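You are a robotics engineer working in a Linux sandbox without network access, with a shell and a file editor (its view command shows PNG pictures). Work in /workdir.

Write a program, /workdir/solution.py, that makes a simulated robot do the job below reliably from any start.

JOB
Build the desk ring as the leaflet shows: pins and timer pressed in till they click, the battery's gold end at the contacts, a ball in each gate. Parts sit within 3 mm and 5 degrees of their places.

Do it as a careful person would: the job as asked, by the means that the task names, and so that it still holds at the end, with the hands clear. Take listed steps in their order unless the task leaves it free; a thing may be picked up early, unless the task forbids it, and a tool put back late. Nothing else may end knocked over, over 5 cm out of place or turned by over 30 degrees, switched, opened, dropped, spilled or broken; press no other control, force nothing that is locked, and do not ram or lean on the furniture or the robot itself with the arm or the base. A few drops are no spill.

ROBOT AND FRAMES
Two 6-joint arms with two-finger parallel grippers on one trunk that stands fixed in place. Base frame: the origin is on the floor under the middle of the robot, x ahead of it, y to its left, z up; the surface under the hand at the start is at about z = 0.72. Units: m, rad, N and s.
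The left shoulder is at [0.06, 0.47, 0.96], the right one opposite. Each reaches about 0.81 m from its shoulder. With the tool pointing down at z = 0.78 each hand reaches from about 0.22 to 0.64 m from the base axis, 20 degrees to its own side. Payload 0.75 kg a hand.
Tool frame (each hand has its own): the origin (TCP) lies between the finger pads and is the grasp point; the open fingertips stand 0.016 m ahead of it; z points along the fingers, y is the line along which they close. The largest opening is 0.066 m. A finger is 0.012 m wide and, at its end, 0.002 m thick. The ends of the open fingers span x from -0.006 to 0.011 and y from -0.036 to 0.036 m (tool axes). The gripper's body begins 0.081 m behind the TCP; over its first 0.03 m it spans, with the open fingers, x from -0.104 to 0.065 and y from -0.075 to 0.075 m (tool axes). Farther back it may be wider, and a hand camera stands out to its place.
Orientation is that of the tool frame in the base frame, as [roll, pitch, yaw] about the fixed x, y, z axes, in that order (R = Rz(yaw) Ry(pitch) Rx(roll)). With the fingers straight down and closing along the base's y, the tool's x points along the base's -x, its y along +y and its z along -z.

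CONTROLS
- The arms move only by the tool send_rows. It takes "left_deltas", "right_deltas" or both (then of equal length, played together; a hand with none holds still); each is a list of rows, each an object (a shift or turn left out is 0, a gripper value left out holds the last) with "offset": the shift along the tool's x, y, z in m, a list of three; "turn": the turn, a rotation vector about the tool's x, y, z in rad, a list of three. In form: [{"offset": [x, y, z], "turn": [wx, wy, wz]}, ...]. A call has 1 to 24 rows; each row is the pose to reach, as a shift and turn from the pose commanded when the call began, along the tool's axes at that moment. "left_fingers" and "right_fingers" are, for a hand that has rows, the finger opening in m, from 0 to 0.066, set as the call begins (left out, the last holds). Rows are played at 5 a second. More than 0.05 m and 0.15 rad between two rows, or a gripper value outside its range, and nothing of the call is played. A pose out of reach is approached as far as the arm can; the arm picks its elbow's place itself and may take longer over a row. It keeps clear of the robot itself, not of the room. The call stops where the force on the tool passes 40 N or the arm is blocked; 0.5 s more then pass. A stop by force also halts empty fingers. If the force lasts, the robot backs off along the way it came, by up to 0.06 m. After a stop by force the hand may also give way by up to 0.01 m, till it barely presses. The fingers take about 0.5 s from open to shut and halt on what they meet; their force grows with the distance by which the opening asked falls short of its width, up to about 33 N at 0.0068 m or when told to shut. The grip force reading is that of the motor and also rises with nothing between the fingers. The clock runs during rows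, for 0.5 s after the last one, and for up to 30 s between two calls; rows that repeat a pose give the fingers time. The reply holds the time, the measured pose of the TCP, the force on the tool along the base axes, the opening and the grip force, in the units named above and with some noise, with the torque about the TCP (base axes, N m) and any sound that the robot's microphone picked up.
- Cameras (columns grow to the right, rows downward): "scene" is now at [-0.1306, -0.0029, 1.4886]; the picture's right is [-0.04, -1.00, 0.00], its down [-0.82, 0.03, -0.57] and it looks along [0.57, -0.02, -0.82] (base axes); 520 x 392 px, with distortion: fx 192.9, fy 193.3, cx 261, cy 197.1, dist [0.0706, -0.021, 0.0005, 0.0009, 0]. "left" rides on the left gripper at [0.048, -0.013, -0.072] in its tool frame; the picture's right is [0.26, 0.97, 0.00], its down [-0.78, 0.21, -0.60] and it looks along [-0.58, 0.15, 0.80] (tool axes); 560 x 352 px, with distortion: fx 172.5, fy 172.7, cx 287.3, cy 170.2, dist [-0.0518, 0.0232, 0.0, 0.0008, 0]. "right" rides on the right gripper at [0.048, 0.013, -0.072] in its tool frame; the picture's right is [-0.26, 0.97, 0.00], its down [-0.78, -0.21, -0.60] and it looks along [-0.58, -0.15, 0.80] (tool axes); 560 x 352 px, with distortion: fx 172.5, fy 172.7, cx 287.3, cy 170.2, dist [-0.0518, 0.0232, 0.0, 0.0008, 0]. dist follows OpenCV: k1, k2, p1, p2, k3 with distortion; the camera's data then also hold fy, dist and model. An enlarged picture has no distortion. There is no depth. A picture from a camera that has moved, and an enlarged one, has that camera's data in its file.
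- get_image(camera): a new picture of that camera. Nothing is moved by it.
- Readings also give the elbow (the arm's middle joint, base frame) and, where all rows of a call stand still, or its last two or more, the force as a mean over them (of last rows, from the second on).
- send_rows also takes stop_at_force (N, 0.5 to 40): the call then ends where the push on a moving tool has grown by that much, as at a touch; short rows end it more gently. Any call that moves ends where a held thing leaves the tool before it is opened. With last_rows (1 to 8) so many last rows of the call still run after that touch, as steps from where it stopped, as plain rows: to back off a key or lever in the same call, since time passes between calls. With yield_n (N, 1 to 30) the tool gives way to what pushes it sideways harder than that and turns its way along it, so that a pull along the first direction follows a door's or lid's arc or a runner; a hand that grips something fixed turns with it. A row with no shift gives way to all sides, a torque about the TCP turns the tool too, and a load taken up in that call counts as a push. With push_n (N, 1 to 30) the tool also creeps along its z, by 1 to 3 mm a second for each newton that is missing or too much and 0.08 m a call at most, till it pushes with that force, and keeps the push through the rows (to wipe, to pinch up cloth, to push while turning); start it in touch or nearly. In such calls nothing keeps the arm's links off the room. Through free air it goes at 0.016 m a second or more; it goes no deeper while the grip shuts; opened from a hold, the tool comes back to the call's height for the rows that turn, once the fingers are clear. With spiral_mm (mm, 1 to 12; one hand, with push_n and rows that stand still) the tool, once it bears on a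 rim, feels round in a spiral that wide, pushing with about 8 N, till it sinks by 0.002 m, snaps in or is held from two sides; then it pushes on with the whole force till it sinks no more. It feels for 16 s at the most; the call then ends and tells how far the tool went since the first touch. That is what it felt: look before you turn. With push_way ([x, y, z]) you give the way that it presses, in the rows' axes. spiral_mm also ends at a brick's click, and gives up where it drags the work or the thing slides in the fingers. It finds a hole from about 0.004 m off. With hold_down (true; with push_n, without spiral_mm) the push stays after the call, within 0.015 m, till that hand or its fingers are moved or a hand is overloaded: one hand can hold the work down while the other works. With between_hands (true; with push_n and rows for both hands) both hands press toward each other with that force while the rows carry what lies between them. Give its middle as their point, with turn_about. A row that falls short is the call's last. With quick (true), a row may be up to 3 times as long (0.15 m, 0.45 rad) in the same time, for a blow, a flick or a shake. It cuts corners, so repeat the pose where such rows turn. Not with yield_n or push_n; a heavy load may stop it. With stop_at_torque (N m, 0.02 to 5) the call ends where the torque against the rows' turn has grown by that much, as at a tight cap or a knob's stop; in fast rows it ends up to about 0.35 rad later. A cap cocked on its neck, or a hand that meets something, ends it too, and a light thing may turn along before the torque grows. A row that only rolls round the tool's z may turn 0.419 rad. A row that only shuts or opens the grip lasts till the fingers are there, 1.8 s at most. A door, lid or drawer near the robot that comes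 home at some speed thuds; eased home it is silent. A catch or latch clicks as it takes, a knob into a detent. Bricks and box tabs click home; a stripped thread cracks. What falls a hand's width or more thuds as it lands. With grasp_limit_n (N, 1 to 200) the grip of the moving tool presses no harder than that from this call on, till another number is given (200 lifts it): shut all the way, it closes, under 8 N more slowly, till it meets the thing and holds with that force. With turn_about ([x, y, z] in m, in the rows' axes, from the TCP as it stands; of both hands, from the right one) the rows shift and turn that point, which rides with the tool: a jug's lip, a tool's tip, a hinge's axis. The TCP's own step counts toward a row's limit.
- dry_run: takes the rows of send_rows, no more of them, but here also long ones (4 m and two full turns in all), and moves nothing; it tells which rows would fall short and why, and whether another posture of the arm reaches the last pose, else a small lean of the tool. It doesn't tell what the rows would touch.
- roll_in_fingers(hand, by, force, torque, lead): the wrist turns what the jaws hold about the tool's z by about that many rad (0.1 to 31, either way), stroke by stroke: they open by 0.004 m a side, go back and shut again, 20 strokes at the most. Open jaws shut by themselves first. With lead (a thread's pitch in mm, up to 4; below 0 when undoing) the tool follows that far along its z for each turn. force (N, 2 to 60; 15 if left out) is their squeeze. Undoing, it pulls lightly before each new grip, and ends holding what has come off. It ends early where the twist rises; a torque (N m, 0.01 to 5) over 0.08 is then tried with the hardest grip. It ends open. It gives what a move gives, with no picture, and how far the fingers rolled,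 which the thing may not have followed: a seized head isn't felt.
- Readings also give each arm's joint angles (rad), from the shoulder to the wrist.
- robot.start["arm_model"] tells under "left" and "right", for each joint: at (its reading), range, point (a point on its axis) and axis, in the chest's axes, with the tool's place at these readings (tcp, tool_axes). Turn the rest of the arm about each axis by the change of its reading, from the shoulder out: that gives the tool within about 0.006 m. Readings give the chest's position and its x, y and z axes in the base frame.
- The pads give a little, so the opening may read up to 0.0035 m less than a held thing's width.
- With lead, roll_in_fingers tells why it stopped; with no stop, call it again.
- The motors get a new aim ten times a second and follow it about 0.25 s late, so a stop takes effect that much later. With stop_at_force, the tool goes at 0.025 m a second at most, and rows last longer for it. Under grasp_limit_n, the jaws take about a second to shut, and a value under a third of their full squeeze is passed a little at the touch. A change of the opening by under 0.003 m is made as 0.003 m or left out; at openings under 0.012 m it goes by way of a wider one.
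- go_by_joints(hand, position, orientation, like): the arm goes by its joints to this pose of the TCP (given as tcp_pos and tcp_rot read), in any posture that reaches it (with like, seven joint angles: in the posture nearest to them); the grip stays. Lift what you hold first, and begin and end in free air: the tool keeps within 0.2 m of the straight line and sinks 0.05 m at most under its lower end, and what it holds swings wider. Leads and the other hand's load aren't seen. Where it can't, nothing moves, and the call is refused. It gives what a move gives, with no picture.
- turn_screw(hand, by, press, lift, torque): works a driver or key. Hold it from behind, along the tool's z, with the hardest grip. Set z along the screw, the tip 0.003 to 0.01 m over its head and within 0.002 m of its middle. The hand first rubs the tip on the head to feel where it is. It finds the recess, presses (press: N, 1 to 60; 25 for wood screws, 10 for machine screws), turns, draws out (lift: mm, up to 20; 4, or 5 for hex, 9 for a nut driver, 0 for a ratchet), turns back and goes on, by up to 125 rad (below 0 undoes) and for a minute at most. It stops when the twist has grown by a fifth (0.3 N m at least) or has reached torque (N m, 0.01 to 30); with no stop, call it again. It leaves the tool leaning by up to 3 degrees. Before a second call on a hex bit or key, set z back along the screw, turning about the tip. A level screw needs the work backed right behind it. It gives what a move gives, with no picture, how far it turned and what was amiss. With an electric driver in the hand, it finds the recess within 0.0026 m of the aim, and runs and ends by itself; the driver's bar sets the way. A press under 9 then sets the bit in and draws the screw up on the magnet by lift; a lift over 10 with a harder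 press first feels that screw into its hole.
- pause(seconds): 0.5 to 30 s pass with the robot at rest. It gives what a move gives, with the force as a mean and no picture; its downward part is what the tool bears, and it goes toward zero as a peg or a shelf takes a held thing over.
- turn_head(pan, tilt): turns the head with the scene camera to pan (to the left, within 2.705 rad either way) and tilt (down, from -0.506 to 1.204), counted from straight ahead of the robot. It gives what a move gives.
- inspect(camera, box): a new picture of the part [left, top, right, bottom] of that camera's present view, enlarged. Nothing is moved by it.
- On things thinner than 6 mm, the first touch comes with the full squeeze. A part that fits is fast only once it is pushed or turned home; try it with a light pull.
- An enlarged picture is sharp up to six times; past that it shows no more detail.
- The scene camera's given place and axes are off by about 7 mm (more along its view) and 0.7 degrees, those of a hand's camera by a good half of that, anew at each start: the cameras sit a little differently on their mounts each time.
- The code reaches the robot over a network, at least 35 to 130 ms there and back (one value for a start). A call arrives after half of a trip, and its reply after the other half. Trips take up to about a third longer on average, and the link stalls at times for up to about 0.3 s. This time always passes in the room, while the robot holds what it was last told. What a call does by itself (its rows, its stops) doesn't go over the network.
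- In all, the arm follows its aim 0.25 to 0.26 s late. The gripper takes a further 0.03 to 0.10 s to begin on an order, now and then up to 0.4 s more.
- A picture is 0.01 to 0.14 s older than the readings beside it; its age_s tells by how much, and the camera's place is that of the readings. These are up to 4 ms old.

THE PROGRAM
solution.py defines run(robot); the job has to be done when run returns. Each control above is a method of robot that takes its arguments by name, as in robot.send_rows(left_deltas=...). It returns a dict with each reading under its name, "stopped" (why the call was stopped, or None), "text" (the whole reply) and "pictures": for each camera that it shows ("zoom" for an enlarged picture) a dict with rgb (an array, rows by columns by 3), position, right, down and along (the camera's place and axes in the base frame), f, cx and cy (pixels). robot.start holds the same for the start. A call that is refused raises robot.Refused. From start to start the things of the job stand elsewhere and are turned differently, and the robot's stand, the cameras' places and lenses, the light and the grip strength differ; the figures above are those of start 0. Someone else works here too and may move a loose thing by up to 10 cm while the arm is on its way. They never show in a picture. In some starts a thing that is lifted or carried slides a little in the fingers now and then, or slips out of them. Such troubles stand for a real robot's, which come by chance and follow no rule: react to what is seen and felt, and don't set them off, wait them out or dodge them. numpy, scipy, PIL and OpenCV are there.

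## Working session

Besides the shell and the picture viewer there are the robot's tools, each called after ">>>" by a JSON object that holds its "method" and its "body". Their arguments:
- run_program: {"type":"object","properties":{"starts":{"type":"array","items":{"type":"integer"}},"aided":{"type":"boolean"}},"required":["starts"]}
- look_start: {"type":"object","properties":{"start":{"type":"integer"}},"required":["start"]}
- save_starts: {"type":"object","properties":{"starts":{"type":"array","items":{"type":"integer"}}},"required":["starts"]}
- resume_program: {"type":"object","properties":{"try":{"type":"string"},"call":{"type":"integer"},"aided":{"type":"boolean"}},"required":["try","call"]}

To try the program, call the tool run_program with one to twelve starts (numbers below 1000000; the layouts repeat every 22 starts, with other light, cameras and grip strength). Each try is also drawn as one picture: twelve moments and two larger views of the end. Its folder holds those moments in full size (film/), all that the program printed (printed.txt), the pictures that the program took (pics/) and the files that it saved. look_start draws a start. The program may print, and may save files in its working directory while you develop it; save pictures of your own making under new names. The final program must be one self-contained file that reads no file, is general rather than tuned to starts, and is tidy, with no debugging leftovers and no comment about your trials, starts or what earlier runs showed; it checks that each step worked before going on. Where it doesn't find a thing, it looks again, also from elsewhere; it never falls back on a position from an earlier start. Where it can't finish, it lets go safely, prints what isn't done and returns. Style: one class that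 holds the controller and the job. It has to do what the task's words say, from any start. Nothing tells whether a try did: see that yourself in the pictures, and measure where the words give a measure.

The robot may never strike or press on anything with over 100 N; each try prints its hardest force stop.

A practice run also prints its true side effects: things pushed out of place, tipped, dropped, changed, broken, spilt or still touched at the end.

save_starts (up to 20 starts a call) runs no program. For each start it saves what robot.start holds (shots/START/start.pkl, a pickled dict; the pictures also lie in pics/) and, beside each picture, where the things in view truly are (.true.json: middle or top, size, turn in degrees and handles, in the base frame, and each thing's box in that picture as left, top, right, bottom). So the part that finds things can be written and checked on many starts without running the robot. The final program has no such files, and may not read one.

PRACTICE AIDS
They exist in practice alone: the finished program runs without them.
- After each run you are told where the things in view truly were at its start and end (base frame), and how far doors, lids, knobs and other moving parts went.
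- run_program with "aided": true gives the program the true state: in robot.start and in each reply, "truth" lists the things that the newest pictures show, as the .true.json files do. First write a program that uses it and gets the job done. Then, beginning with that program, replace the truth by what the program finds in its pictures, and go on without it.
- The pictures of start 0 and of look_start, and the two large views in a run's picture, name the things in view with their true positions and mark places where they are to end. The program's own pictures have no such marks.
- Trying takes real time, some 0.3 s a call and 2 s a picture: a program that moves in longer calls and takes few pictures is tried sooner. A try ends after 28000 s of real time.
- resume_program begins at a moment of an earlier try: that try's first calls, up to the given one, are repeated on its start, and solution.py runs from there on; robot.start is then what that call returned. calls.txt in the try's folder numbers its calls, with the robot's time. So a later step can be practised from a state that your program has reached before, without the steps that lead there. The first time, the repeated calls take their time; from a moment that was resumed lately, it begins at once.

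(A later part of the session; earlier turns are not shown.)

>>> {"method": "run_program", "body": {"starts": [98,105,72,51,52], "aided": true}}

```text
start 98: the program ran to its end; ended at 995 s after 537 calls; force stops 0; side effects: none; picture: runs/036_start98/film.png
truly, at the start (base frame, m): ring board middle [0.552, -0.009, 0.732], turned -88.0 degrees; coil block middle [0.647, -0.192, 0.743], turned -124.0 degrees; gate block middle [0.567, -0.2, 0.735], turned -87.0 degrees; coil block middle [0.572, -0.302, 0.743], turned -25.0 degrees; gate block middle [0.743, -0.272, 0.735], turned 179.0 degrees; grey ring curve middle [0.407, 0.223, 0.734], turned -72.0 degrees; green ring curve middle [0.552, 0.218, 0.734], turned -115.0 degrees; grey ring curve middle [0.692, 0.308, 0.734], turned 73.0 degrees; green ring curve middle [0.557, 0.396, 0.734], turned 71.0 degrees; runner ball middle [0.419, -0.178, 0.748], turned 5.0 degrees; runner ball middle [0.435, -0.268, 0.748], turned -19.0 degrees; battery pack middle [0.431, 0.418, 0.729], turned -89.0 degrees; ring pin middle [0.484, -0.187, 0.74], turned -95.0 degrees; ring pin middle [0.48, -0.234, 0.74], turned -95.0 degrees; ring pin middle [0.475, -0.282, 0.74], turned -95.0 degrees; ring pin middle [0.482, -0.45, 0.728], turned -17.0 degrees
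truly, at the end (base frame, m): ring board middle [0.457, -0.017, 0.732], turned -91.0 degrees; coil block middle [0.36, -0.015, 0.757], turned -91.0 degrees; gate block middle [0.459, 0.079, 0.748], turned -1.0 degrees; coil block middle [0.554, -0.019, 0.757], turned 89.0 degrees; gate block middle [0.455, -0.114, 0.749], turned 178.0 degrees; grey ring curve middle [0.536, -0.1, 0.748], turned -136.0 degrees; green ring curve middle [0.375, -0.096, 0.748], turned 134.0 degrees; grey ring curve middle [0.378, 0.065, 0.748], turned 43.0 degrees; green ring curve middle [0.539, 0.061, 0.748], turned -47.0 degrees; runner ball middle [0.459, 0.079, 0.76], turned 117.0 degrees; runner ball middle [0.455, -0.114, 0.76], turned 142.0 degrees; battery pack middle [0.424, -0.017, 0.743], turned -91.0 degrees; ring pin middle [0.354, -0.116, 0.742], turned 37.0 degrees; ring pin middle [0.555, -0.12, 0.742], turned -123.0 degrees; ring pin middle [0.359, 0.086, 0.742], turned -171.0 degrees; ring pin middle [0.56, 0.081, 0.742], turned 66.0 degrees
The desk ring is built.
calls 537 cpu 225 MB 595 undone []

start 105: the program ran to its end; ended at 1068 s after 538 calls; force stops 0; side effects: none; picture: runs/036_start105/film.png
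truly, at the start (base frame, m): ring board middle [0.5, -0.038, 0.732], turned -87.0 degrees; coil block middle [0.786, -0.377, 0.743], turned -147.0 degrees; gate block middle [0.693, -0.203, 0.735], turned 1.0 degrees; coil block middle [0.596, -0.398, 0.743], turned 177.0 degrees; gate block middle [0.683, -0.326, 0.735], turned -154.0 degrees; grey ring curve middle [0.41, 0.205, 0.734], turned -87.0 degrees; green ring curve middle [0.529, 0.196, 0.734], turned -115.0 degrees; grey ring curve middle [0.654, 0.175, 0.734], turned 85.0 degrees; green ring curve middle [0.432, 0.365, 0.734], turned 109.0 degrees; runner ball middle [0.379, -0.244, 0.728], turned 13.0 degrees; runner ball middle [0.382, -0.343, 0.728], turned -61.0 degrees; battery pack middle [0.585, 0.39, 0.729], turned -34.0 degrees; ring pin middle [0.563, -0.199, 0.728], turned -101.0 degrees; ring pin middle [0.47, -0.283, 0.74], turned -90.0 degrees; ring pin middle [0.47, -0.331, 0.74], turned -90.0 degrees; ring pin middle [0.514, -0.37, 0.728], turned -12.0 degrees
truly, at the end (base frame, m): ring board middle [0.458, -0.042, 0.732], turned -90.0 degrees; coil block middle [0.361, -0.042, 0.757], turned -90.0 degrees; gate block middle [0.458, -0.139, 0.749], turned 0.0 degrees; coil block middle [0.555, -0.043, 0.757], turned 90.0 degrees; gate block middle [0.458, 0.055, 0.749], turned -1.0 degrees; grey ring curve middle [0.538, -0.123, 0.748], turned -135.0 degrees; green ring curve middle [0.377, -0.123, 0.748], turned 135.0 degrees; grey ring curve middle [0.377, 0.039, 0.748], turned 45.0 degrees; green ring curve middle [0.538, 0.038, 0.748], turned -45.0 degrees; runner ball middle [0.458, 0.055, 0.76], turned 60.0 degrees; runner ball middle [0.458, -0.139, 0.76], turned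 -153.0 degrees; battery pack middle [0.424, -0.042, 0.743], turned -91.0 degrees; ring pin middle [0.558, 0.058, 0.742], turned -107.0 degrees; ring pin middle [0.357, 0.059, 0.742], turned -165.0 degrees; ring pin middle [0.357, -0.143, 0.742], turned -91.0 degrees; ring pin middle [0.558, -0.143, 0.742], turned -121.0 degrees
The desk ring is built.
calls 538 cpu 222 MB 598 undone []

start 72: the program ran to its end; ended at 1712 s after 945 calls; force stops 0; side effects: none; picture: runs/036_start72/film.png
truly, at the start (base frame, m): ring board middle [0.516, -0.063, 0.732], turned -87.0 degrees; coil block middle [0.578, -0.299, 0.743], turned -79.0 degrees; gate block middle [0.507, -0.254, 0.735], turned -82.0 degrees; coil block middle [0.673, -0.385, 0.743], turned -11.0 degrees; gate block middle [0.649, -0.465, 0.735], turned -155.0 degrees; grey ring curve middle [0.383, 0.152, 0.734], turned -86.0 degrees; green ring curve middle [0.51, 0.179, 0.734], turned -90.0 degrees; grey ring curve middle [0.646, 0.243, 0.734], turned -118.0 degrees; green ring curve middle [0.467, 0.343, 0.734], turned 135.0 degrees; runner ball middle [0.303, -0.269, 0.728], turned -86.0 degrees; runner ball middle [0.326, -0.347, 0.728], turned 2.0 degrees; battery pack middle [0.343, 0.421, 0.729], turned 16.0 degrees; ring pin middle [0.42, -0.235, 0.74], turned -90.0 degrees; ring pin middle [0.42, -0.283, 0.74], turned -90.0 degrees; ring pin middle [0.42, -0.331, 0.74], turned -90.0 degrees; ring pin middle [0.476, -0.372, 0.728], turned -2.0 degrees
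truly, at the end (base frame, m): ring board middle [0.422, -0.048, 0.732], turned -90.0 degrees; coil block middle [0.519, -0.049, 0.757], turned 90.0 degrees; gate block middle [0.422, 0.049, 0.749], turned 180.0 degrees; coil block middle [0.325, -0.048, 0.757], turned -90.0 degrees; gate block middle [0.421, -0.145, 0.748], turned 180.0 degrees; grey ring curve middle [0.341, 0.032, 0.748], turned 45.0 degrees; green ring curve middle [0.503, 0.032, 0.748], turned -45.0 degrees; grey ring curve middle [0.502, -0.13, 0.748], turned -135.0 degrees; green ring curve middle [0.341, -0.128, 0.748], turned 135.0 degrees; runner ball middle [0.303, -0.269, 0.728], turned -86.0 degrees; runner ball middle [0.326, -0.347, 0.728], turned 2.0 degrees; battery pack middle [0.343, 0.421, 0.729], turned 16.0 degrees; ring pin middle [0.322, 0.052, 0.747], turned 170.0 degrees; ring pin middle [0.523, 0.051, 0.748], turned 56.0 degrees; ring pin middle [0.522, -0.15, 0.747], turned 80.0 degrees; ring pin middle [0.492, -0.365, 0.728], turned -164.0 degrees
68 Looking again: the board is not where it was.
73 Looking again: the board is not where it was.
78 Looking again: the board is not where it was.
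Not done: pin, timer, battery, ball.
calls 945 cpu 609 MB 505 undone ['pin', 'timer', 'battery', 'ball']

start 51: the program ran to its end; ended at 1139 s after 586 calls; force stops 0; side effects: none; picture: runs/036_start51/film.png
truly, at the start (base frame, m): ring board middle [0.445, 0.0, 0.732], turned -90.0 degrees; coil block middle [0.352, -0.457, 0.743], turned 67.0 degrees; gate block middle [0.568, -0.179, 0.735], turned 79.0 degrees; coil block middle [0.529, -0.274, 0.743], turned -166.0 degrees; gate block middle [0.515, -0.366, 0.735], turned 25.0 degrees; grey ring curve middle [0.294, 0.219, 0.734], turned 124.0 degrees; green ring curve middle [0.424, 0.258, 0.734], turned -89.0 degrees; grey ring curve middle [0.58, 0.246, 0.734], turned 66.0 degrees; green ring curve middle [0.481, 0.422, 0.734], turned 42.0 degrees; runner ball middle [0.305, -0.202, 0.748], turned -109.0 degrees; runner ball middle [0.346, -0.291, 0.748], turned -89.0 degrees; battery pack middle [0.274, 0.104, 0.729], turned 160.0 degrees; ring pin middle [0.416, -0.166, 0.728], turned -61.0 degrees; ring pin middle [0.37, -0.233, 0.74], turned -90.0 degrees; ring pin middle [0.413, -0.243, 0.728], turned 71.0 degrees; ring pin middle [0.443, -0.44, 0.728], turned 114.0 degrees
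truly, at the end (base frame, m): ring board middle [0.375, -0.004, 0.732], turned -91.0 degrees; coil block middle [0.473, -0.007, 0.757], turned -91.0 degrees; gate block middle [0.373, -0.101, 0.749], turned 179.0 degrees; coil block middle [0.278, -0.002, 0.757], turned -91.0 degrees; gate block middle [0.377, 0.092, 0.749], turned -1.0 degrees; grey ring curve middle [0.297, 0.078, 0.748], turned 44.0 degrees; green ring curve middle [0.458, 0.074, 0.748], turned -46.0 degrees; grey ring curve middle [0.455, -0.086, 0.748], turned -137.0 degrees; green ring curve middle [0.293, -0.083, 0.748], turned 134.0 degrees; runner ball middle [0.373, -0.102, 0.76], turned 90.0 degrees; runner ball middle [0.377, 0.092, 0.76], turned -67.0 degrees; battery pack middle [0.342, -0.004, 0.743], turned -91.0 degrees; ring pin middle [0.273, -0.103, 0.742], turned -151.0 degrees; ring pin middle [0.277, 0.098, 0.742], turned 176.0 degrees; ring pin middle [0.474, -0.107, 0.742], turned -20.0 degrees; ring pin middle [0.478, 0.094, 0.742], turned -96.0 degrees
The desk ring is built.
calls 586 cpu 297 MB 599 undone []

start 52: the program ran to its end; ended at 1023 s after 531 calls; force stops 0; side effects: none; picture: runs/036_start52/film.png
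truly, at the start (base frame, m): ring board middle [0.408, -0.084, 0.732], turned 0.0 degrees; coil block middle [0.567, -0.299, 0.743], turned -83.0 degrees; gate block middle [0.488, -0.282, 0.735], turned -67.0 degrees; coil block middle [0.666, -0.421, 0.743], turned 103.0 degrees; gate block middle [0.561, -0.475, 0.735], turned -74.0 degrees; grey ring curve middle [0.323, 0.129, 0.734], turned -91.0 degrees; green ring curve middle [0.443, 0.128, 0.734], turned -96.0 degrees; grey ring curve middle [0.554, 0.125, 0.734], turned 85.0 degrees; green ring curve middle [0.435, 0.308, 0.734], turned -140.0 degrees; runner ball middle [0.311, -0.264, 0.748], turned 142.0 degrees; runner ball middle [0.35, -0.365, 0.748], turned 8.0 degrees; battery pack middle [0.304, 0.292, 0.729], turned 168.0 degrees; ring pin middle [0.424, -0.254, 0.728], turned -104.0 degrees; ring pin middle [0.408, -0.339, 0.728], turned -89.0 degrees; ring pin middle [0.543, -0.37, 0.728], turned -171.0 degrees; ring pin middle [0.463, -0.372, 0.728], turned 139.0 degrees
truly, at the end (base frame, m): ring board middle [0.366, -0.09, 0.732], turned 1.0 degrees; coil block middle [0.364, 0.007, 0.757], turned -179.0 degrees; gate block middle [0.269, -0.092, 0.749], turned -89.0 degrees; coil block middle [0.368, -0.187, 0.757], turned 1.0 degrees; gate block middle [0.462, -0.088, 0.748], turned -89.0 degrees; grey ring curve middle [0.445, -0.008, 0.748], turned -44.0 degrees; green ring curve middle [0.284, -0.011, 0.748], turned 46.0 degrees; grey ring curve middle [0.287, -0.172, 0.748], turned 136.0 degrees; green ring curve middle [0.448, -0.169, 0.748], turned -134.0 degrees; runner ball middle [0.462, -0.088, 0.76], turned 26.0 degrees; battery pack middle [0.366, -0.124, 0.743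], turned 1.0 degrees; ring pin middle [0.464, 0.013, 0.742], turned 21.0 degrees; ring pin middle [0.263, 0.009, 0.742], turned -40.0 degrees; ring pin middle [0.267, -0.192, 0.742], turned -51.0 degrees; ring pin middle [0.468, -0.188, 0.742], turned -54.0 degrees; lap timer middle [0.365, -0.058, 0.748], turned 1.0 degrees
300 Looking again: a pin is not where it was.
The desk ring is built.
calls 531 cpu 234 MB 587 undone []
```

```bash
cd /workdir; sed -n '/^def ring_pin/,/^def ring_board/p' src/c_parts.py; cat tmp/sym.py
```

```text
def ring_pin():
    body = lathe([(2.2, 0), (3.85, 2.3), (3.85, 17.3), (7.95, 17.3), (7.95, 31.7), (7, 32.8)], 'black')
    pinches = [((0, 0, 24.5), ACROSS, 15.6, 0), ((0, 0, 28.5), ACROSS, 15.6, 0.3),
               ((0, 0, 16.35), UP, 32.7, 2), ((0, 0, 7), ACROSS, 7.7, 4)]
    return make_kind('pin', 'black', [body], CORNERS @ shift(0, 0.034, -0.0099), pinches,
                     about('z', np.arange(24) * np.pi / 12), (0, 0, 22), [about('y', np.pi / 2), about('y', np.pi)],
                     reach=4, entry=[(0, 0, 20)], release=8 * MM,
                     nests=[shift(np.array([*hole, 2.7]) * MM) for hole in TRAY_PINS])


def lap_timer():
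    solids = [box(-22.8, 22.8, -17.8, 17.8, 7.5, 22.6, 'purple'),
              decal(rectangle(-18.2, 18.2, -4.1, 8.8, 22.65), 'black'),
              decal(rectangle(-19.5, 19.5, 11.9, 15.9, 22.65), 'white')]
    solids += [box(-9, end, y - 0.4, y + 0.4, 0, 7.5, 'steel') for end, y in ((9.3, 8.85), (1.1, -9.2))]
    pinches = [((0, 0, 16), ACROSS, 36, 0), ((0, 0, 16), ALONG, 46, 0.1)]
    return make_kind('timer', 'purple', solids, [shift(0, 0.0316, 0.0023)], pinches, centre=(0, 0, 15),
                     entry=[(0, 0, 11)], nests=shift(0.075, -0.025, 0.012) @ about('z', np.arange(4) * np.pi / 2))


def battery_pack():
    seven = ((-17.5, 6.6), (-17.5, 5.4), (-14.2, 5.4), (-15.9, 2.6), (-16.5, -0.3), (-14.9, -0.3), (-14.4, 2.6),
             (-12.7, 5.4), (-12.7, 6.6))
    four = (-6.4, 6.6), (-9.5, 2.1), (-9.5, 1.1), (-6.4, 1.1), (-6.4, -0.3), (-4.9, -0.3), (-4.9, 6.6)
    volt = (-0.8, 6.6), (1.7, -0.3), (3.3, -0.3), (5.7, 6.6), (4.3, 6.6), (2.5, 1), (0.7, 6.6)
    solids = [box(-23.9, 11.3, -12.8, 12.8, 0, 17.3, 'blue'), box(11.3, 23.9, -12.8, 12.8, 0, 17.3, 'gold')]
    solids += [decal([(x, y, 18) for x, y in sign], 'white') for sign in (seven, four, volt)]
    pinches = [((0, 0, z), axis, width, 0.1 * (z - 9))
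               for axis, width in ((ACROSS, 26), (ALONG, 48)) for z in (9, 14.5)]
    return make_kind('battery', 'blue', solids, [shift(0, -0.0339, 0)], pinches, entry=[(0, 0, 11)], release=1.5 * MM)


def runner_ball():
    """A ball has one grip; its turns give all the ways of coming at it."""
    body = lathe([(8.03 * np.sin(a), -8.03 * np.cos(a)) for a in np.linspace(0.1, np.pi - 0.1, 12)], 'steel')
    turns = [about('z', a * DEG) @ about('y', b * DEG) @ about('x', c * DEG)
             for a in np.arange(48) * 7.5 for b in (-45, *range(-30, 31, 10)) for c in (-12, 0, 12)]
    kind = make_kind('ball', 'steel', [body], SIDES[1::2] @ shift(0, 0, 0.0279), [((0, 0, 0), ACROSS, 16, 0)], turns,
                     rests=AS_IT_IS, reach=3, entry=[(0, 0, 14)], release=2 * MM)
    straight = kind.grips.poses[:, 2, 2] < -0.999
    kind.grips = Record(**{key: values[straight][:1] for key, values in vars(kind.grips).items()})
    return kind


def ring_board():
import os; os.environ['OMP_NUM_THREADS']='1'
from vt import *
import time,traceback
cv2.setNumThreads(1)
class Sym(DeskRing):
    def __init__(s,n,seed=0):
        super().__init__(Record(start={})); D=pickle.load(open(f'/workdir/tmp/det{n}.pkl','rb')); s.K={k.name:k for k in s.kinds}; s.n=n
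        s.rng=np.random.default_rng(n+100*seed); s.out=[]; s.edge=D['edge']; s.G={a.name:np.eye(4) for a in s.arms}; s.w=.066
        for name,X in D['things']:
            if name in s.K: s.parts.append(Record(kind=s.K[name],pose=X,seat=None,home=False,examined=False))
            else: getattr(s,name).pose=levelled(X,BOARD_TOP) if name=='board' else X
        ys=[t.pose[1,3] for t in s.things()]; s.table=table_map(s.edge,min(ys)-.03,max(ys)+.03)
        for a in s.arms: a.calibrated=True; a.error=s.rng.normal(0,1,9)*[.015,.002,.002,.025,.02,.035,.006,.006,.001]; a.parked=True
    def grip(s,a): return s.G[a.name]
    def opening(s,a): return s.w
    def travel(s,a,g,fingers=None):
        for b in s.arms: b.parked=b is not a
        s.G[a.name]=g
        if leeway(joints_for(a,g))<-.05: s.out.append('REACH!')
    def line(s,a,*g,**k):
        s.G[a.name]=g[-1]
        if leeway(joints_for(a,g[-1]))<-.05: s.out.append('reach!')
    def park(s,a): a.parked=True
    def survey(s): pass
    def scan(s,*a): pass
    def look(s,*a): return None
    def set_fingers(s,*a): pass
    def send(s,*a,**k): pass
    def jit(s,X,mid,t,r): return turned(shift(*s.rng.normal(0,t,2),0)@X,mid,(0,0,s.rng.normal(0,r)))
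    def measure_part(s,a,p,reach=0):
        if s.fixture_under(p.pose) is not s.board and s.seat_at(p.kind,p.pose,.01) is None:
            X=s.jit(p.pose,p.kind.shape.middle,1.5*MM,.06 if p.kind.name=='pin' else .02); H=s.ground(p)[1]
            if headroom(H,X[None],p.kind.footing)[0]>=min(headroom(H,p.pose[None],p.kind.footing)[0],0)-MM: p.pose=X
    def measure_neighbours(s,*a): pass
    def measure_fixture(s,f,v): s.set_fixture(f,s.jit(f.pose,np.zeros(3),.5*MM,.001)); return f.pose
    def measure_hold(s,a,around): a.hold=a.hold@shift(*s.rng.normal(0,.8*MM,3)*[1,0,1]); a.sure=True
    def close_on(s,a,w,o): s.w=w-MM
    def pin_in_hole(s,a,pose): return pose
    def press(s,p): s.hand_over(p,0); s.out.append('P'); s.mark_home(p)
    def take(s,leg):
        ok=super().take(leg); s.out.append(f"{leg.part.kind.name[:3]}{leg.arm.name[0].upper()}{leg.cost:.0f}"+('' if ok else 'x')+('' if leg.skew[0,0]+leg.skew[1,1]>1.999 else 'S')); return ok
    def examine(s,p): s.out.append('E'); super().examine(p)
    def slide_board(s,x): s.out.append('B'); super().slide_board(x)
    def note(s,t):
        s.out.append(f'<{str(t)[:34]}>'); s.troubles+=3
        for a in s.arms:
            if not a.parked: a.mishaps.append(s.grip(a))
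        s.dump()
    def survey(s):
        for a in s.arms: a.parked=True
    def dump(s): pickle.dump(dict(fix=[t.pose for t in(s.board,s.tray,s.leaflet)],parts=[{**vars(p),'kind':p.kind.name} for p in s.parts],err=[a.error for a in s.arms]),open(f'/workdir/tmp/sym{s.n}.pkl','wb'))
    def restore(s):
        D=pickle.load(open(f'/workdir/tmp/sym{s.n}.pkl','rb'))
        for t,X in zip((s.board,s.tray,s.leaflet),D['fix']): t.pose=X
        s.parts=[Record(**{**p,'kind':s.K[p['kind']]}) for p in D['parts']]
        for a,e in zip(s.arms,D['err']): a.error=e
        return s
def topdown(s,extra=()):
    H=s.ground()[0][200:850,150:1350][::-1,::-1]; im=cv2.applyColorMap(np.clip((H-.71)*4500,0,255).astype(np.uint8),cv2.COLORMAP_TURBO)[...,::-1]; return np.ascontiguousarray(im)
if __name__=='__main__':
    for n in sys.argv[2:]:
        t=time.time(); s=Sym(int(n),int(sys.argv[1]))
        try: s.build()
        except Exception: s.out.append(traceback.format_exc()[-300:])
        o=[x for k,x in enumerate(s.out) if not(x[0]=='<' and x in s.out[:k])]
        print(n,'OK ' if not s.undone() else 'FAIL',f'{time.time()-t:.0f}s',' '.join(o)[:420],flush=True)
```

View /workdir/tmp/m.png

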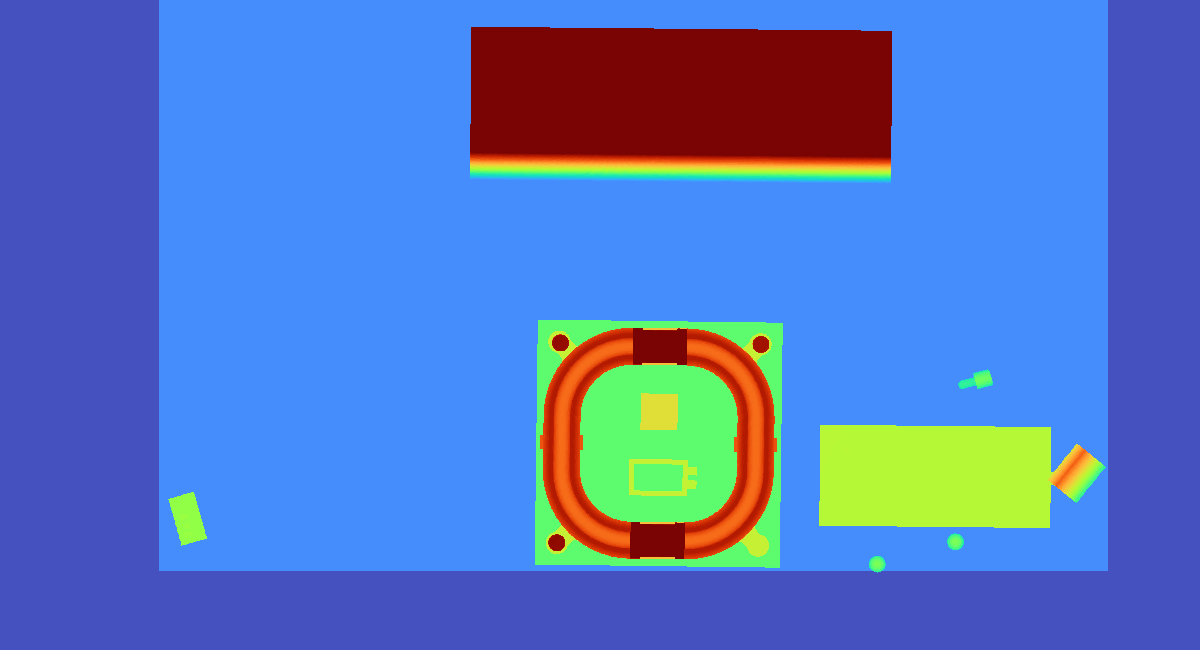

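>>> {"method": "resume_program", "body": {"try": "036_start72", "call": 356, "aided": true}}

```text
start 72: the program ran to its end; ended at 930 s after 176 calls; force stops 0; side effects: none; picture: runs/037_start72/film.png
truly, at the start (base frame, m): ring board middle [0.516, -0.063, 0.732], turned -87.0 degrees; coil block middle [0.578, -0.299, 0.743], turned -79.0 degrees; gate block middle [0.507, -0.254, 0.735], turned -82.0 degrees; coil block middle [0.673, -0.385, 0.743], turned -11.0 degrees; gate block middle [0.649, -0.465, 0.735], turned -155.0 degrees; grey ring curve middle [0.383, 0.152, 0.734], turned -86.0 degrees; green ring curve middle [0.51, 0.179, 0.734], turned -90.0 degrees; grey ring curve middle [0.646, 0.243, 0.734], turned -118.0 degrees; green ring curve middle [0.467, 0.343, 0.734], turned 135.0 degrees; runner ball middle [0.303, -0.269, 0.728], turned -86.0 degrees; runner ball middle [0.326, -0.347, 0.728], turned 2.0 degrees; battery pack middle [0.343, 0.421, 0.729], turned 16.0 degrees; ring pin middle [0.42, -0.235, 0.74], turned -90.0 degrees; ring pin middle [0.42, -0.283, 0.74], turned -90.0 degrees; ring pin middle [0.42, -0.331, 0.74], turned -90.0 degrees; ring pin middle [0.476, -0.372, 0.728], turned -2.0 degrees
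truly, at the end (base frame, m): ring board middle [0.422, -0.049, 0.732], turned -90.0 degrees; coil block middle [0.519, -0.049, 0.757], turned 90.0 degrees; gate block middle [0.422, 0.048, 0.749], turned 180.0 degrees; coil block middle [0.325, -0.048, 0.757], turned -90.0 degrees; gate block middle [0.421, -0.145, 0.748], turned 179.0 degrees; grey ring curve middle [0.341, 0.032, 0.748], turned 45.0 degrees; green ring curve middle [0.503, 0.032, 0.748], turned -45.0 degrees; grey ring curve middle [0.502, -0.13, 0.748], turned -135.0 degrees; green ring curve middle [0.341, -0.128, 0.748], turned 135.0 degrees; runner ball middle [0.421, -0.145, 0.76], turned -87.0 degrees; battery pack middle [0.388, -0.048, 0.743], turned -91.0 degrees; ring pin middle [0.522, -0.15, 0.742], turned 80.0 degrees; ring pin middle [0.321, -0.149, 0.742], turned -75.0 degrees; lap timer middle [0.454, -0.049, 0.748], turned -90.0 degrees; pin holder middle [0.393, -0.326, 0.73], turned -90.0 degrees
428 Looking again: the pin did not click.
The desk ring is built.
calls 532 cpu 46 MB 482 undone []
```

View /workdir/tmp/m.png

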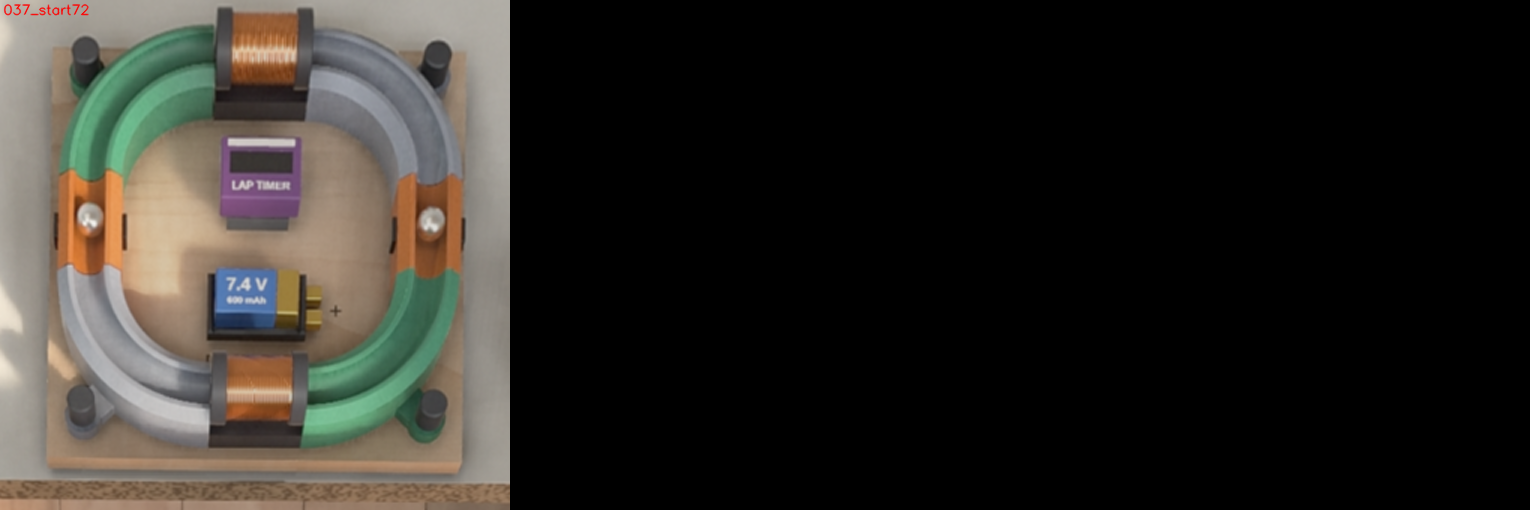

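>>> {"method": "run_program", "body": {"starts": [60,62,66,68,73], "aided": true}}

```text
start 60: the program ran to its end; ended at 980 s after 528 calls; force stops 0; side effects: none; picture: runs/038_start60/film.png
truly, at the start (base frame, m): ring board middle [0.495, 0.0, 0.732], turned -90.0 degrees; coil block middle [0.544, -0.285, 0.743], turned -12.0 degrees; gate block middle [0.545, -0.199, 0.735], turned -148.0 degrees; coil block middle [0.657, -0.28, 0.743], turned 161.0 degrees; gate block middle [0.513, -0.389, 0.735], turned -154.0 degrees; grey ring curve middle [0.468, 0.218, 0.734], turned -60.0 degrees; green ring curve middle [0.394, 0.364, 0.734], turned -180.0 degrees; grey ring curve middle [0.59, 0.22, 0.734], turned 92.0 degrees; green ring curve middle [0.638, 0.388, 0.734], turned -43.0 degrees; runner ball middle [0.326, -0.238, 0.728], turned -81.0 degrees; runner ball middle [0.378, -0.276, 0.748], turned -140.0 degrees; battery pack middle [0.407, 0.451, 0.729], turned 110.0 degrees; ring pin middle [0.42, -0.185, 0.74], turned -90.0 degrees; ring pin middle [0.42, -0.233, 0.74], turned -90.0 degrees; ring pin middle [0.42, -0.281, 0.74], turned -90.0 degrees; ring pin middle [0.376, -0.471, 0.728], turned -55.0 degrees
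truly, at the end (base frame, m): ring board middle [0.423, 0.03, 0.732], turned -90.0 degrees; coil block middle [0.52, 0.03, 0.757], turned -90.0 degrees; gate block middle [0.423, -0.067, 0.749], turned -180.0 degrees; coil block middle [0.326, 0.03, 0.757], turned -90.0 degrees; gate block middle [0.423, 0.128, 0.748], turned 0.0 degrees; grey ring curve middle [0.504, -0.05, 0.748], turned -135.0 degrees; green ring curve middle [0.504, 0.111, 0.748], turned -45.0 degrees; grey ring curve middle [0.343, 0.111, 0.748], turned 45.0 degrees; green ring curve middle [0.343, -0.05, 0.748], turned 135.0 degrees; runner ball middle [0.423, 0.128, 0.76], turned -11.0 degrees; runner ball middle [0.423, -0.067, 0.76], turned -169.0 degrees; battery pack middle [0.39, 0.03, 0.743], turned -90.0 degrees; ring pin middle [0.524, -0.07, 0.742], turned 36.0 degrees; ring pin middle [0.323, 0.131, 0.742], turned 116.0 degrees; ring pin middle [0.524, 0.131, 0.742], turned 63.0 degrees; lap timer middle [0.455, 0.03, 0.748], turned -90.0 degrees
54 Looking again: the board is not where it was.
The desk ring is built.
calls 528 cpu 208 MB 572 undone []

start 62: the program ran to its end; ended at 922 s after 499 calls; force stops 0; side effects: none; picture: runs/038_start62/film.png
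truly, at the start (base frame, m): ring board middle [0.458, 0.006, 0.732], turned 5.0 degrees; coil block middle [0.609, -0.298, 0.743], turned 28.0 degrees; gate block middle [0.55, -0.201, 0.735], turned -167.0 degrees; coil block middle [0.619, -0.419, 0.743], turned -145.0 degrees; gate block middle [0.482, -0.312, 0.735], turned -2.0 degrees; grey ring curve middle [0.32, 0.24, 0.734], turned -89.0 degrees; green ring curve middle [0.439, 0.229, 0.734], turned -102.0 degrees; grey ring curve middle [0.557, 0.242, 0.734], turned 90.0 degrees; green ring curve middle [0.454, 0.41, 0.734], turned -23.0 degrees; runner ball middle [0.271, -0.234, 0.728], turned -162.0 degrees; runner ball middle [0.252, -0.293, 0.728], turned 140.0 degrees; battery pack middle [0.338, 0.378, 0.729], turned 17.0 degrees; ring pin middle [0.398, -0.179, 0.74], turned -89.0 degrees; ring pin middle [0.398, -0.227, 0.74], turned -89.0 degrees; ring pin middle [0.399, -0.275, 0.74], turned -89.0 degrees; ring pin middle [0.41, -0.464, 0.728], turned 23.0 degrees
truly, at the end (base frame, m): ring board middle [0.373, 0.012, 0.732], turned 2.0 degrees; coil block middle [0.37, 0.109, 0.757], turned 2.0 degrees; gate block middle [0.276, 0.008, 0.748], turned 92.0 degrees; coil block middle [0.377, -0.085, 0.757], turned 2.0 degrees; gate block middle [0.47, 0.015, 0.748], turned -88.0 degrees; grey ring curve middle [0.451, 0.095, 0.748], turned -43.0 degrees; green ring curve middle [0.29, 0.09, 0.748], turned 47.0 degrees; grey ring curve middle [0.295, -0.072, 0.748], turned 137.0 degrees; green ring curve middle [0.456, -0.066, 0.748], turned -133.0 degrees; battery pack middle [0.374, -0.023, 0.743], turned 3.0 degrees; ring pin middle [0.276, -0.092, 0.742], turned -26.0 degrees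; ring pin middle [0.477, -0.085, 0.742], turned -66.0 degrees; ring pin middle [0.269, 0.109, 0.742], turned -180.0 degrees; lap timer middle [0.372, 0.044, 0.749], turned 2.0 degrees
The desk ring is built.
calls 499 cpu 189 MB 505 undone []

start 66: the program ran to its end; ended at 844 s after 449 calls; force stops 0; side effects: none; picture: runs/038_start66/film.png
truly, at the start (base frame, m): ring board middle [0.513, -0.058, 0.732], turned -88.0 degrees; coil block middle [0.663, -0.323, 0.743], turned -24.0 degrees; gate block middle [0.507, -0.302, 0.735], turned -94.0 degrees; coil block middle [0.492, -0.413, 0.743], turned -90.0 degrees; gate block middle [0.652, -0.475, 0.735], turned 59.0 degrees; grey ring curve middle [0.354, 0.29, 0.734], turned 103.0 degrees; green ring curve middle [0.479, 0.17, 0.734], turned -97.0 degrees; grey ring curve middle [0.705, 0.232, 0.734], turned 6.0 degrees; green ring curve middle [0.541, 0.366, 0.734], turned 66.0 degrees; runner ball middle [0.308, -0.24, 0.728], turned 101.0 degrees; runner ball middle [0.332, -0.289, 0.728], turned 8.0 degrees; battery pack middle [0.576, 0.151, 0.729], turned -41.0 degrees; ring pin middle [0.416, -0.233, 0.74], turned -89.0 degrees; ring pin middle [0.581, -0.296, 0.728], turned -145.0 degrees; ring pin middle [0.418, -0.329, 0.74], turned -89.0 degrees; ring pin middle [0.419, -0.377, 0.74], turned -89.0 degrees
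truly, at the end (base frame, m): ring board middle [0.422, -0.064, 0.732], turned -90.0 degrees; coil block middle [0.325, -0.064, 0.757], turned 90.0 degrees; gate block middle [0.422, 0.033, 0.749], turned 0.0 degrees; coil block middle [0.519, -0.064, 0.757], turned 90.0 degrees; gate block middle [0.422, -0.16, 0.748], turned 180.0 degrees; grey ring curve middle [0.341, 0.017, 0.748], turned 45.0 degrees; green ring curve middle [0.342, -0.144, 0.748], turned 136.0 degrees; grey ring curve middle [0.503, -0.144, 0.748], turned -135.0 degrees; green ring curve middle [0.502, 0.017, 0.748], turned -45.0 degrees; runner ball middle [0.422, -0.16, 0.76], turned 152.0 degrees; battery pack middle [0.387, -0.063, 0.743], turned -90.0 degrees; ring pin middle [0.321, 0.037, 0.742], turned -166.0 degrees; ring pin middle [0.322, -0.165, 0.742], turned 147.0 degrees; ring pin middle [0.523, -0.164, 0.742], turned 16.0 degrees; lap timer middle [0.454, -0.064, 0.749], turned -90.0 degrees; pin holder middle [0.392, -0.323, 0.73], turned -89.0 degrees
The desk ring is built.
calls 449 cpu 168 MB 505 undone []

start 68: the program ran to its end; ended at 1095 s after 567 calls; force stops 0; side effects: none; picture: runs/038_start68/film.png
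truly, at the start (base frame, m): ring board middle [0.571, 0.113, 0.732], turned -84.0 degrees; coil block middle [0.658, -0.129, 0.743], turned -78.0 degrees; gate block middle [0.589, -0.332, 0.735], turned 153.0 degrees; coil block middle [0.711, -0.238, 0.743], turned -49.0 degrees; gate block middle [0.588, -0.161, 0.735], turned -95.0 degrees; grey ring curve middle [0.395, 0.384, 0.734], turned 56.0 degrees; green ring curve middle [0.556, 0.35, 0.734], turned 113.0 degrees; grey ring curve middle [0.761, 0.387, 0.734], turned -35.0 degrees; green ring curve middle [0.615, 0.543, 0.734], turned -164.0 degrees; runner ball middle [0.364, -0.065, 0.728], turned 61.0 degrees; runner ball middle [0.37, -0.196, 0.728], turned -152.0 degrees; battery pack middle [0.376, 0.1, 0.729], turned 107.0 degrees; ring pin middle [0.397, 0.031, 0.728], turned 127.0 degrees; ring pin middle [0.478, -0.147, 0.74], turned -92.0 degrees; ring pin middle [0.476, -0.195, 0.74], turned -92.0 degrees; ring pin middle [0.597, -0.261, 0.728], turned -79.0 degrees
truly, at the end (base frame, m): ring board middle [0.447, 0.121, 0.732], turned -87.0 degrees; coil block middle [0.544, 0.128, 0.757], turned -87.0 degrees; gate block middle [0.452, 0.025, 0.749], turned -176.0 degrees; coil block middle [0.35, 0.115, 0.757], turned -87.0 degrees; gate block middle [0.441, 0.219, 0.748], turned 4.0 degrees; grey ring curve middle [0.532, 0.046, 0.749], turned -132.0 degrees; green ring curve middle [0.523, 0.207, 0.748], turned -41.0 degrees; grey ring curve middle [0.362, 0.197, 0.748], turned 48.0 degrees; green ring curve middle [0.371, 0.036, 0.748], turned 139.0 degrees; runner ball middle [0.452, 0.024, 0.761], turned -168.0 degrees; runner ball middle [0.441, 0.219, 0.76], turned -178.0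 degrees; battery pack middle [0.414, 0.119, 0.743], turned -87.0 degrees; ring pin middle [0.541, 0.228, 0.742], turned -111.0 degrees; ring pin middle [0.34, 0.216, 0.742], turned 152.0 degrees; lap timer middle [0.479, 0.124, 0.749], turned -86.0 degrees
273 Looking again: a green curve is not where it was.
The desk ring is built.
calls 567 cpu 229 MB 602 undone []

start 73: the program ran to its end; ended at 1031 s after 559 calls; force stops 0; side effects: none; picture: runs/038_start73/film.png
truly, at the start (base frame, m): ring board middle [0.445, 0.0, 0.732], turned -90.0 degrees; coil block middle [0.352, -0.457, 0.743], turned 67.0 degrees; gate block middle [0.568, -0.179, 0.735], turned 79.0 degrees; coil block middle [0.529, -0.274, 0.743], turned -166.0 degrees; gate block middle [0.515, -0.366, 0.735], turned 25.0 degrees; grey ring curve middle [0.294, 0.219, 0.734], turned 124.0 degrees; green ring curve middle [0.424, 0.258, 0.734], turned -89.0 degrees; grey ring curve middle [0.58, 0.246, 0.734], turned 66.0 degrees; green ring curve middle [0.481, 0.422, 0.734], turned 42.0 degrees; runner ball middle [0.305, -0.202, 0.748], turned -109.0 degrees; runner ball middle [0.346, -0.291, 0.748], turned -89.0 degrees; battery pack middle [0.274, 0.104, 0.729], turned 160.0 degrees; ring pin middle [0.416, -0.166, 0.728], turned -61.0 degrees; ring pin middle [0.37, -0.233, 0.74], turned -90.0 degrees; ring pin middle [0.413, -0.243, 0.728], turned 71.0 degrees; ring pin middle [0.443, -0.44, 0.728], turned 114.0 degrees
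truly, at the end (base frame, m): ring board middle [0.368, -0.02, 0.732], turned -93.0 degrees; coil block middle [0.464, -0.026, 0.757], turned -94.0 degrees; gate block middle [0.362, -0.116, 0.749], turned 176.0 degrees; coil block middle [0.271, -0.014, 0.757], turned -93.0 degrees; gate block middle [0.374, 0.077, 0.749], turned -3.0 degrees; grey ring curve middle [0.443, -0.105, 0.748], turned -139.0 degrees; green ring curve middle [0.453, 0.056, 0.748], turned -48.0 degrees; grey ring curve middle [0.293, 0.066, 0.748], turned 41.0 degrees; green ring curve middle [0.283, -0.095, 0.748], turned 132.0 degrees; battery pack middle [0.335, -0.018, 0.743], turned -93.0 degrees; ring pin middle [0.462, -0.126, 0.742], turned -32.0 degrees; ring pin middle [0.273, 0.087, 0.742], turned 179.0 degrees; ring pin middle [0.474, 0.075, 0.742], turned -106.0 degrees; ring pin middle [0.261, -0.114, 0.742], turned 42.0 degrees; lap timer middle [0.4, -0.022, 0.749], turned -93.0 degrees; pin holder middle [0.344, -0.275, 0.73], turned -90.0 degrees
295 Looking again: the pin has not found its hole.
349 Looking again: the pin has not found its hole.
470 Looking again: the right arm was stopped in row 7 (right hand): the arm was blocked; the commanded pose is now the measured one.
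The desk ring is built.
calls 559 cpu 207 MB 605 undone []
```

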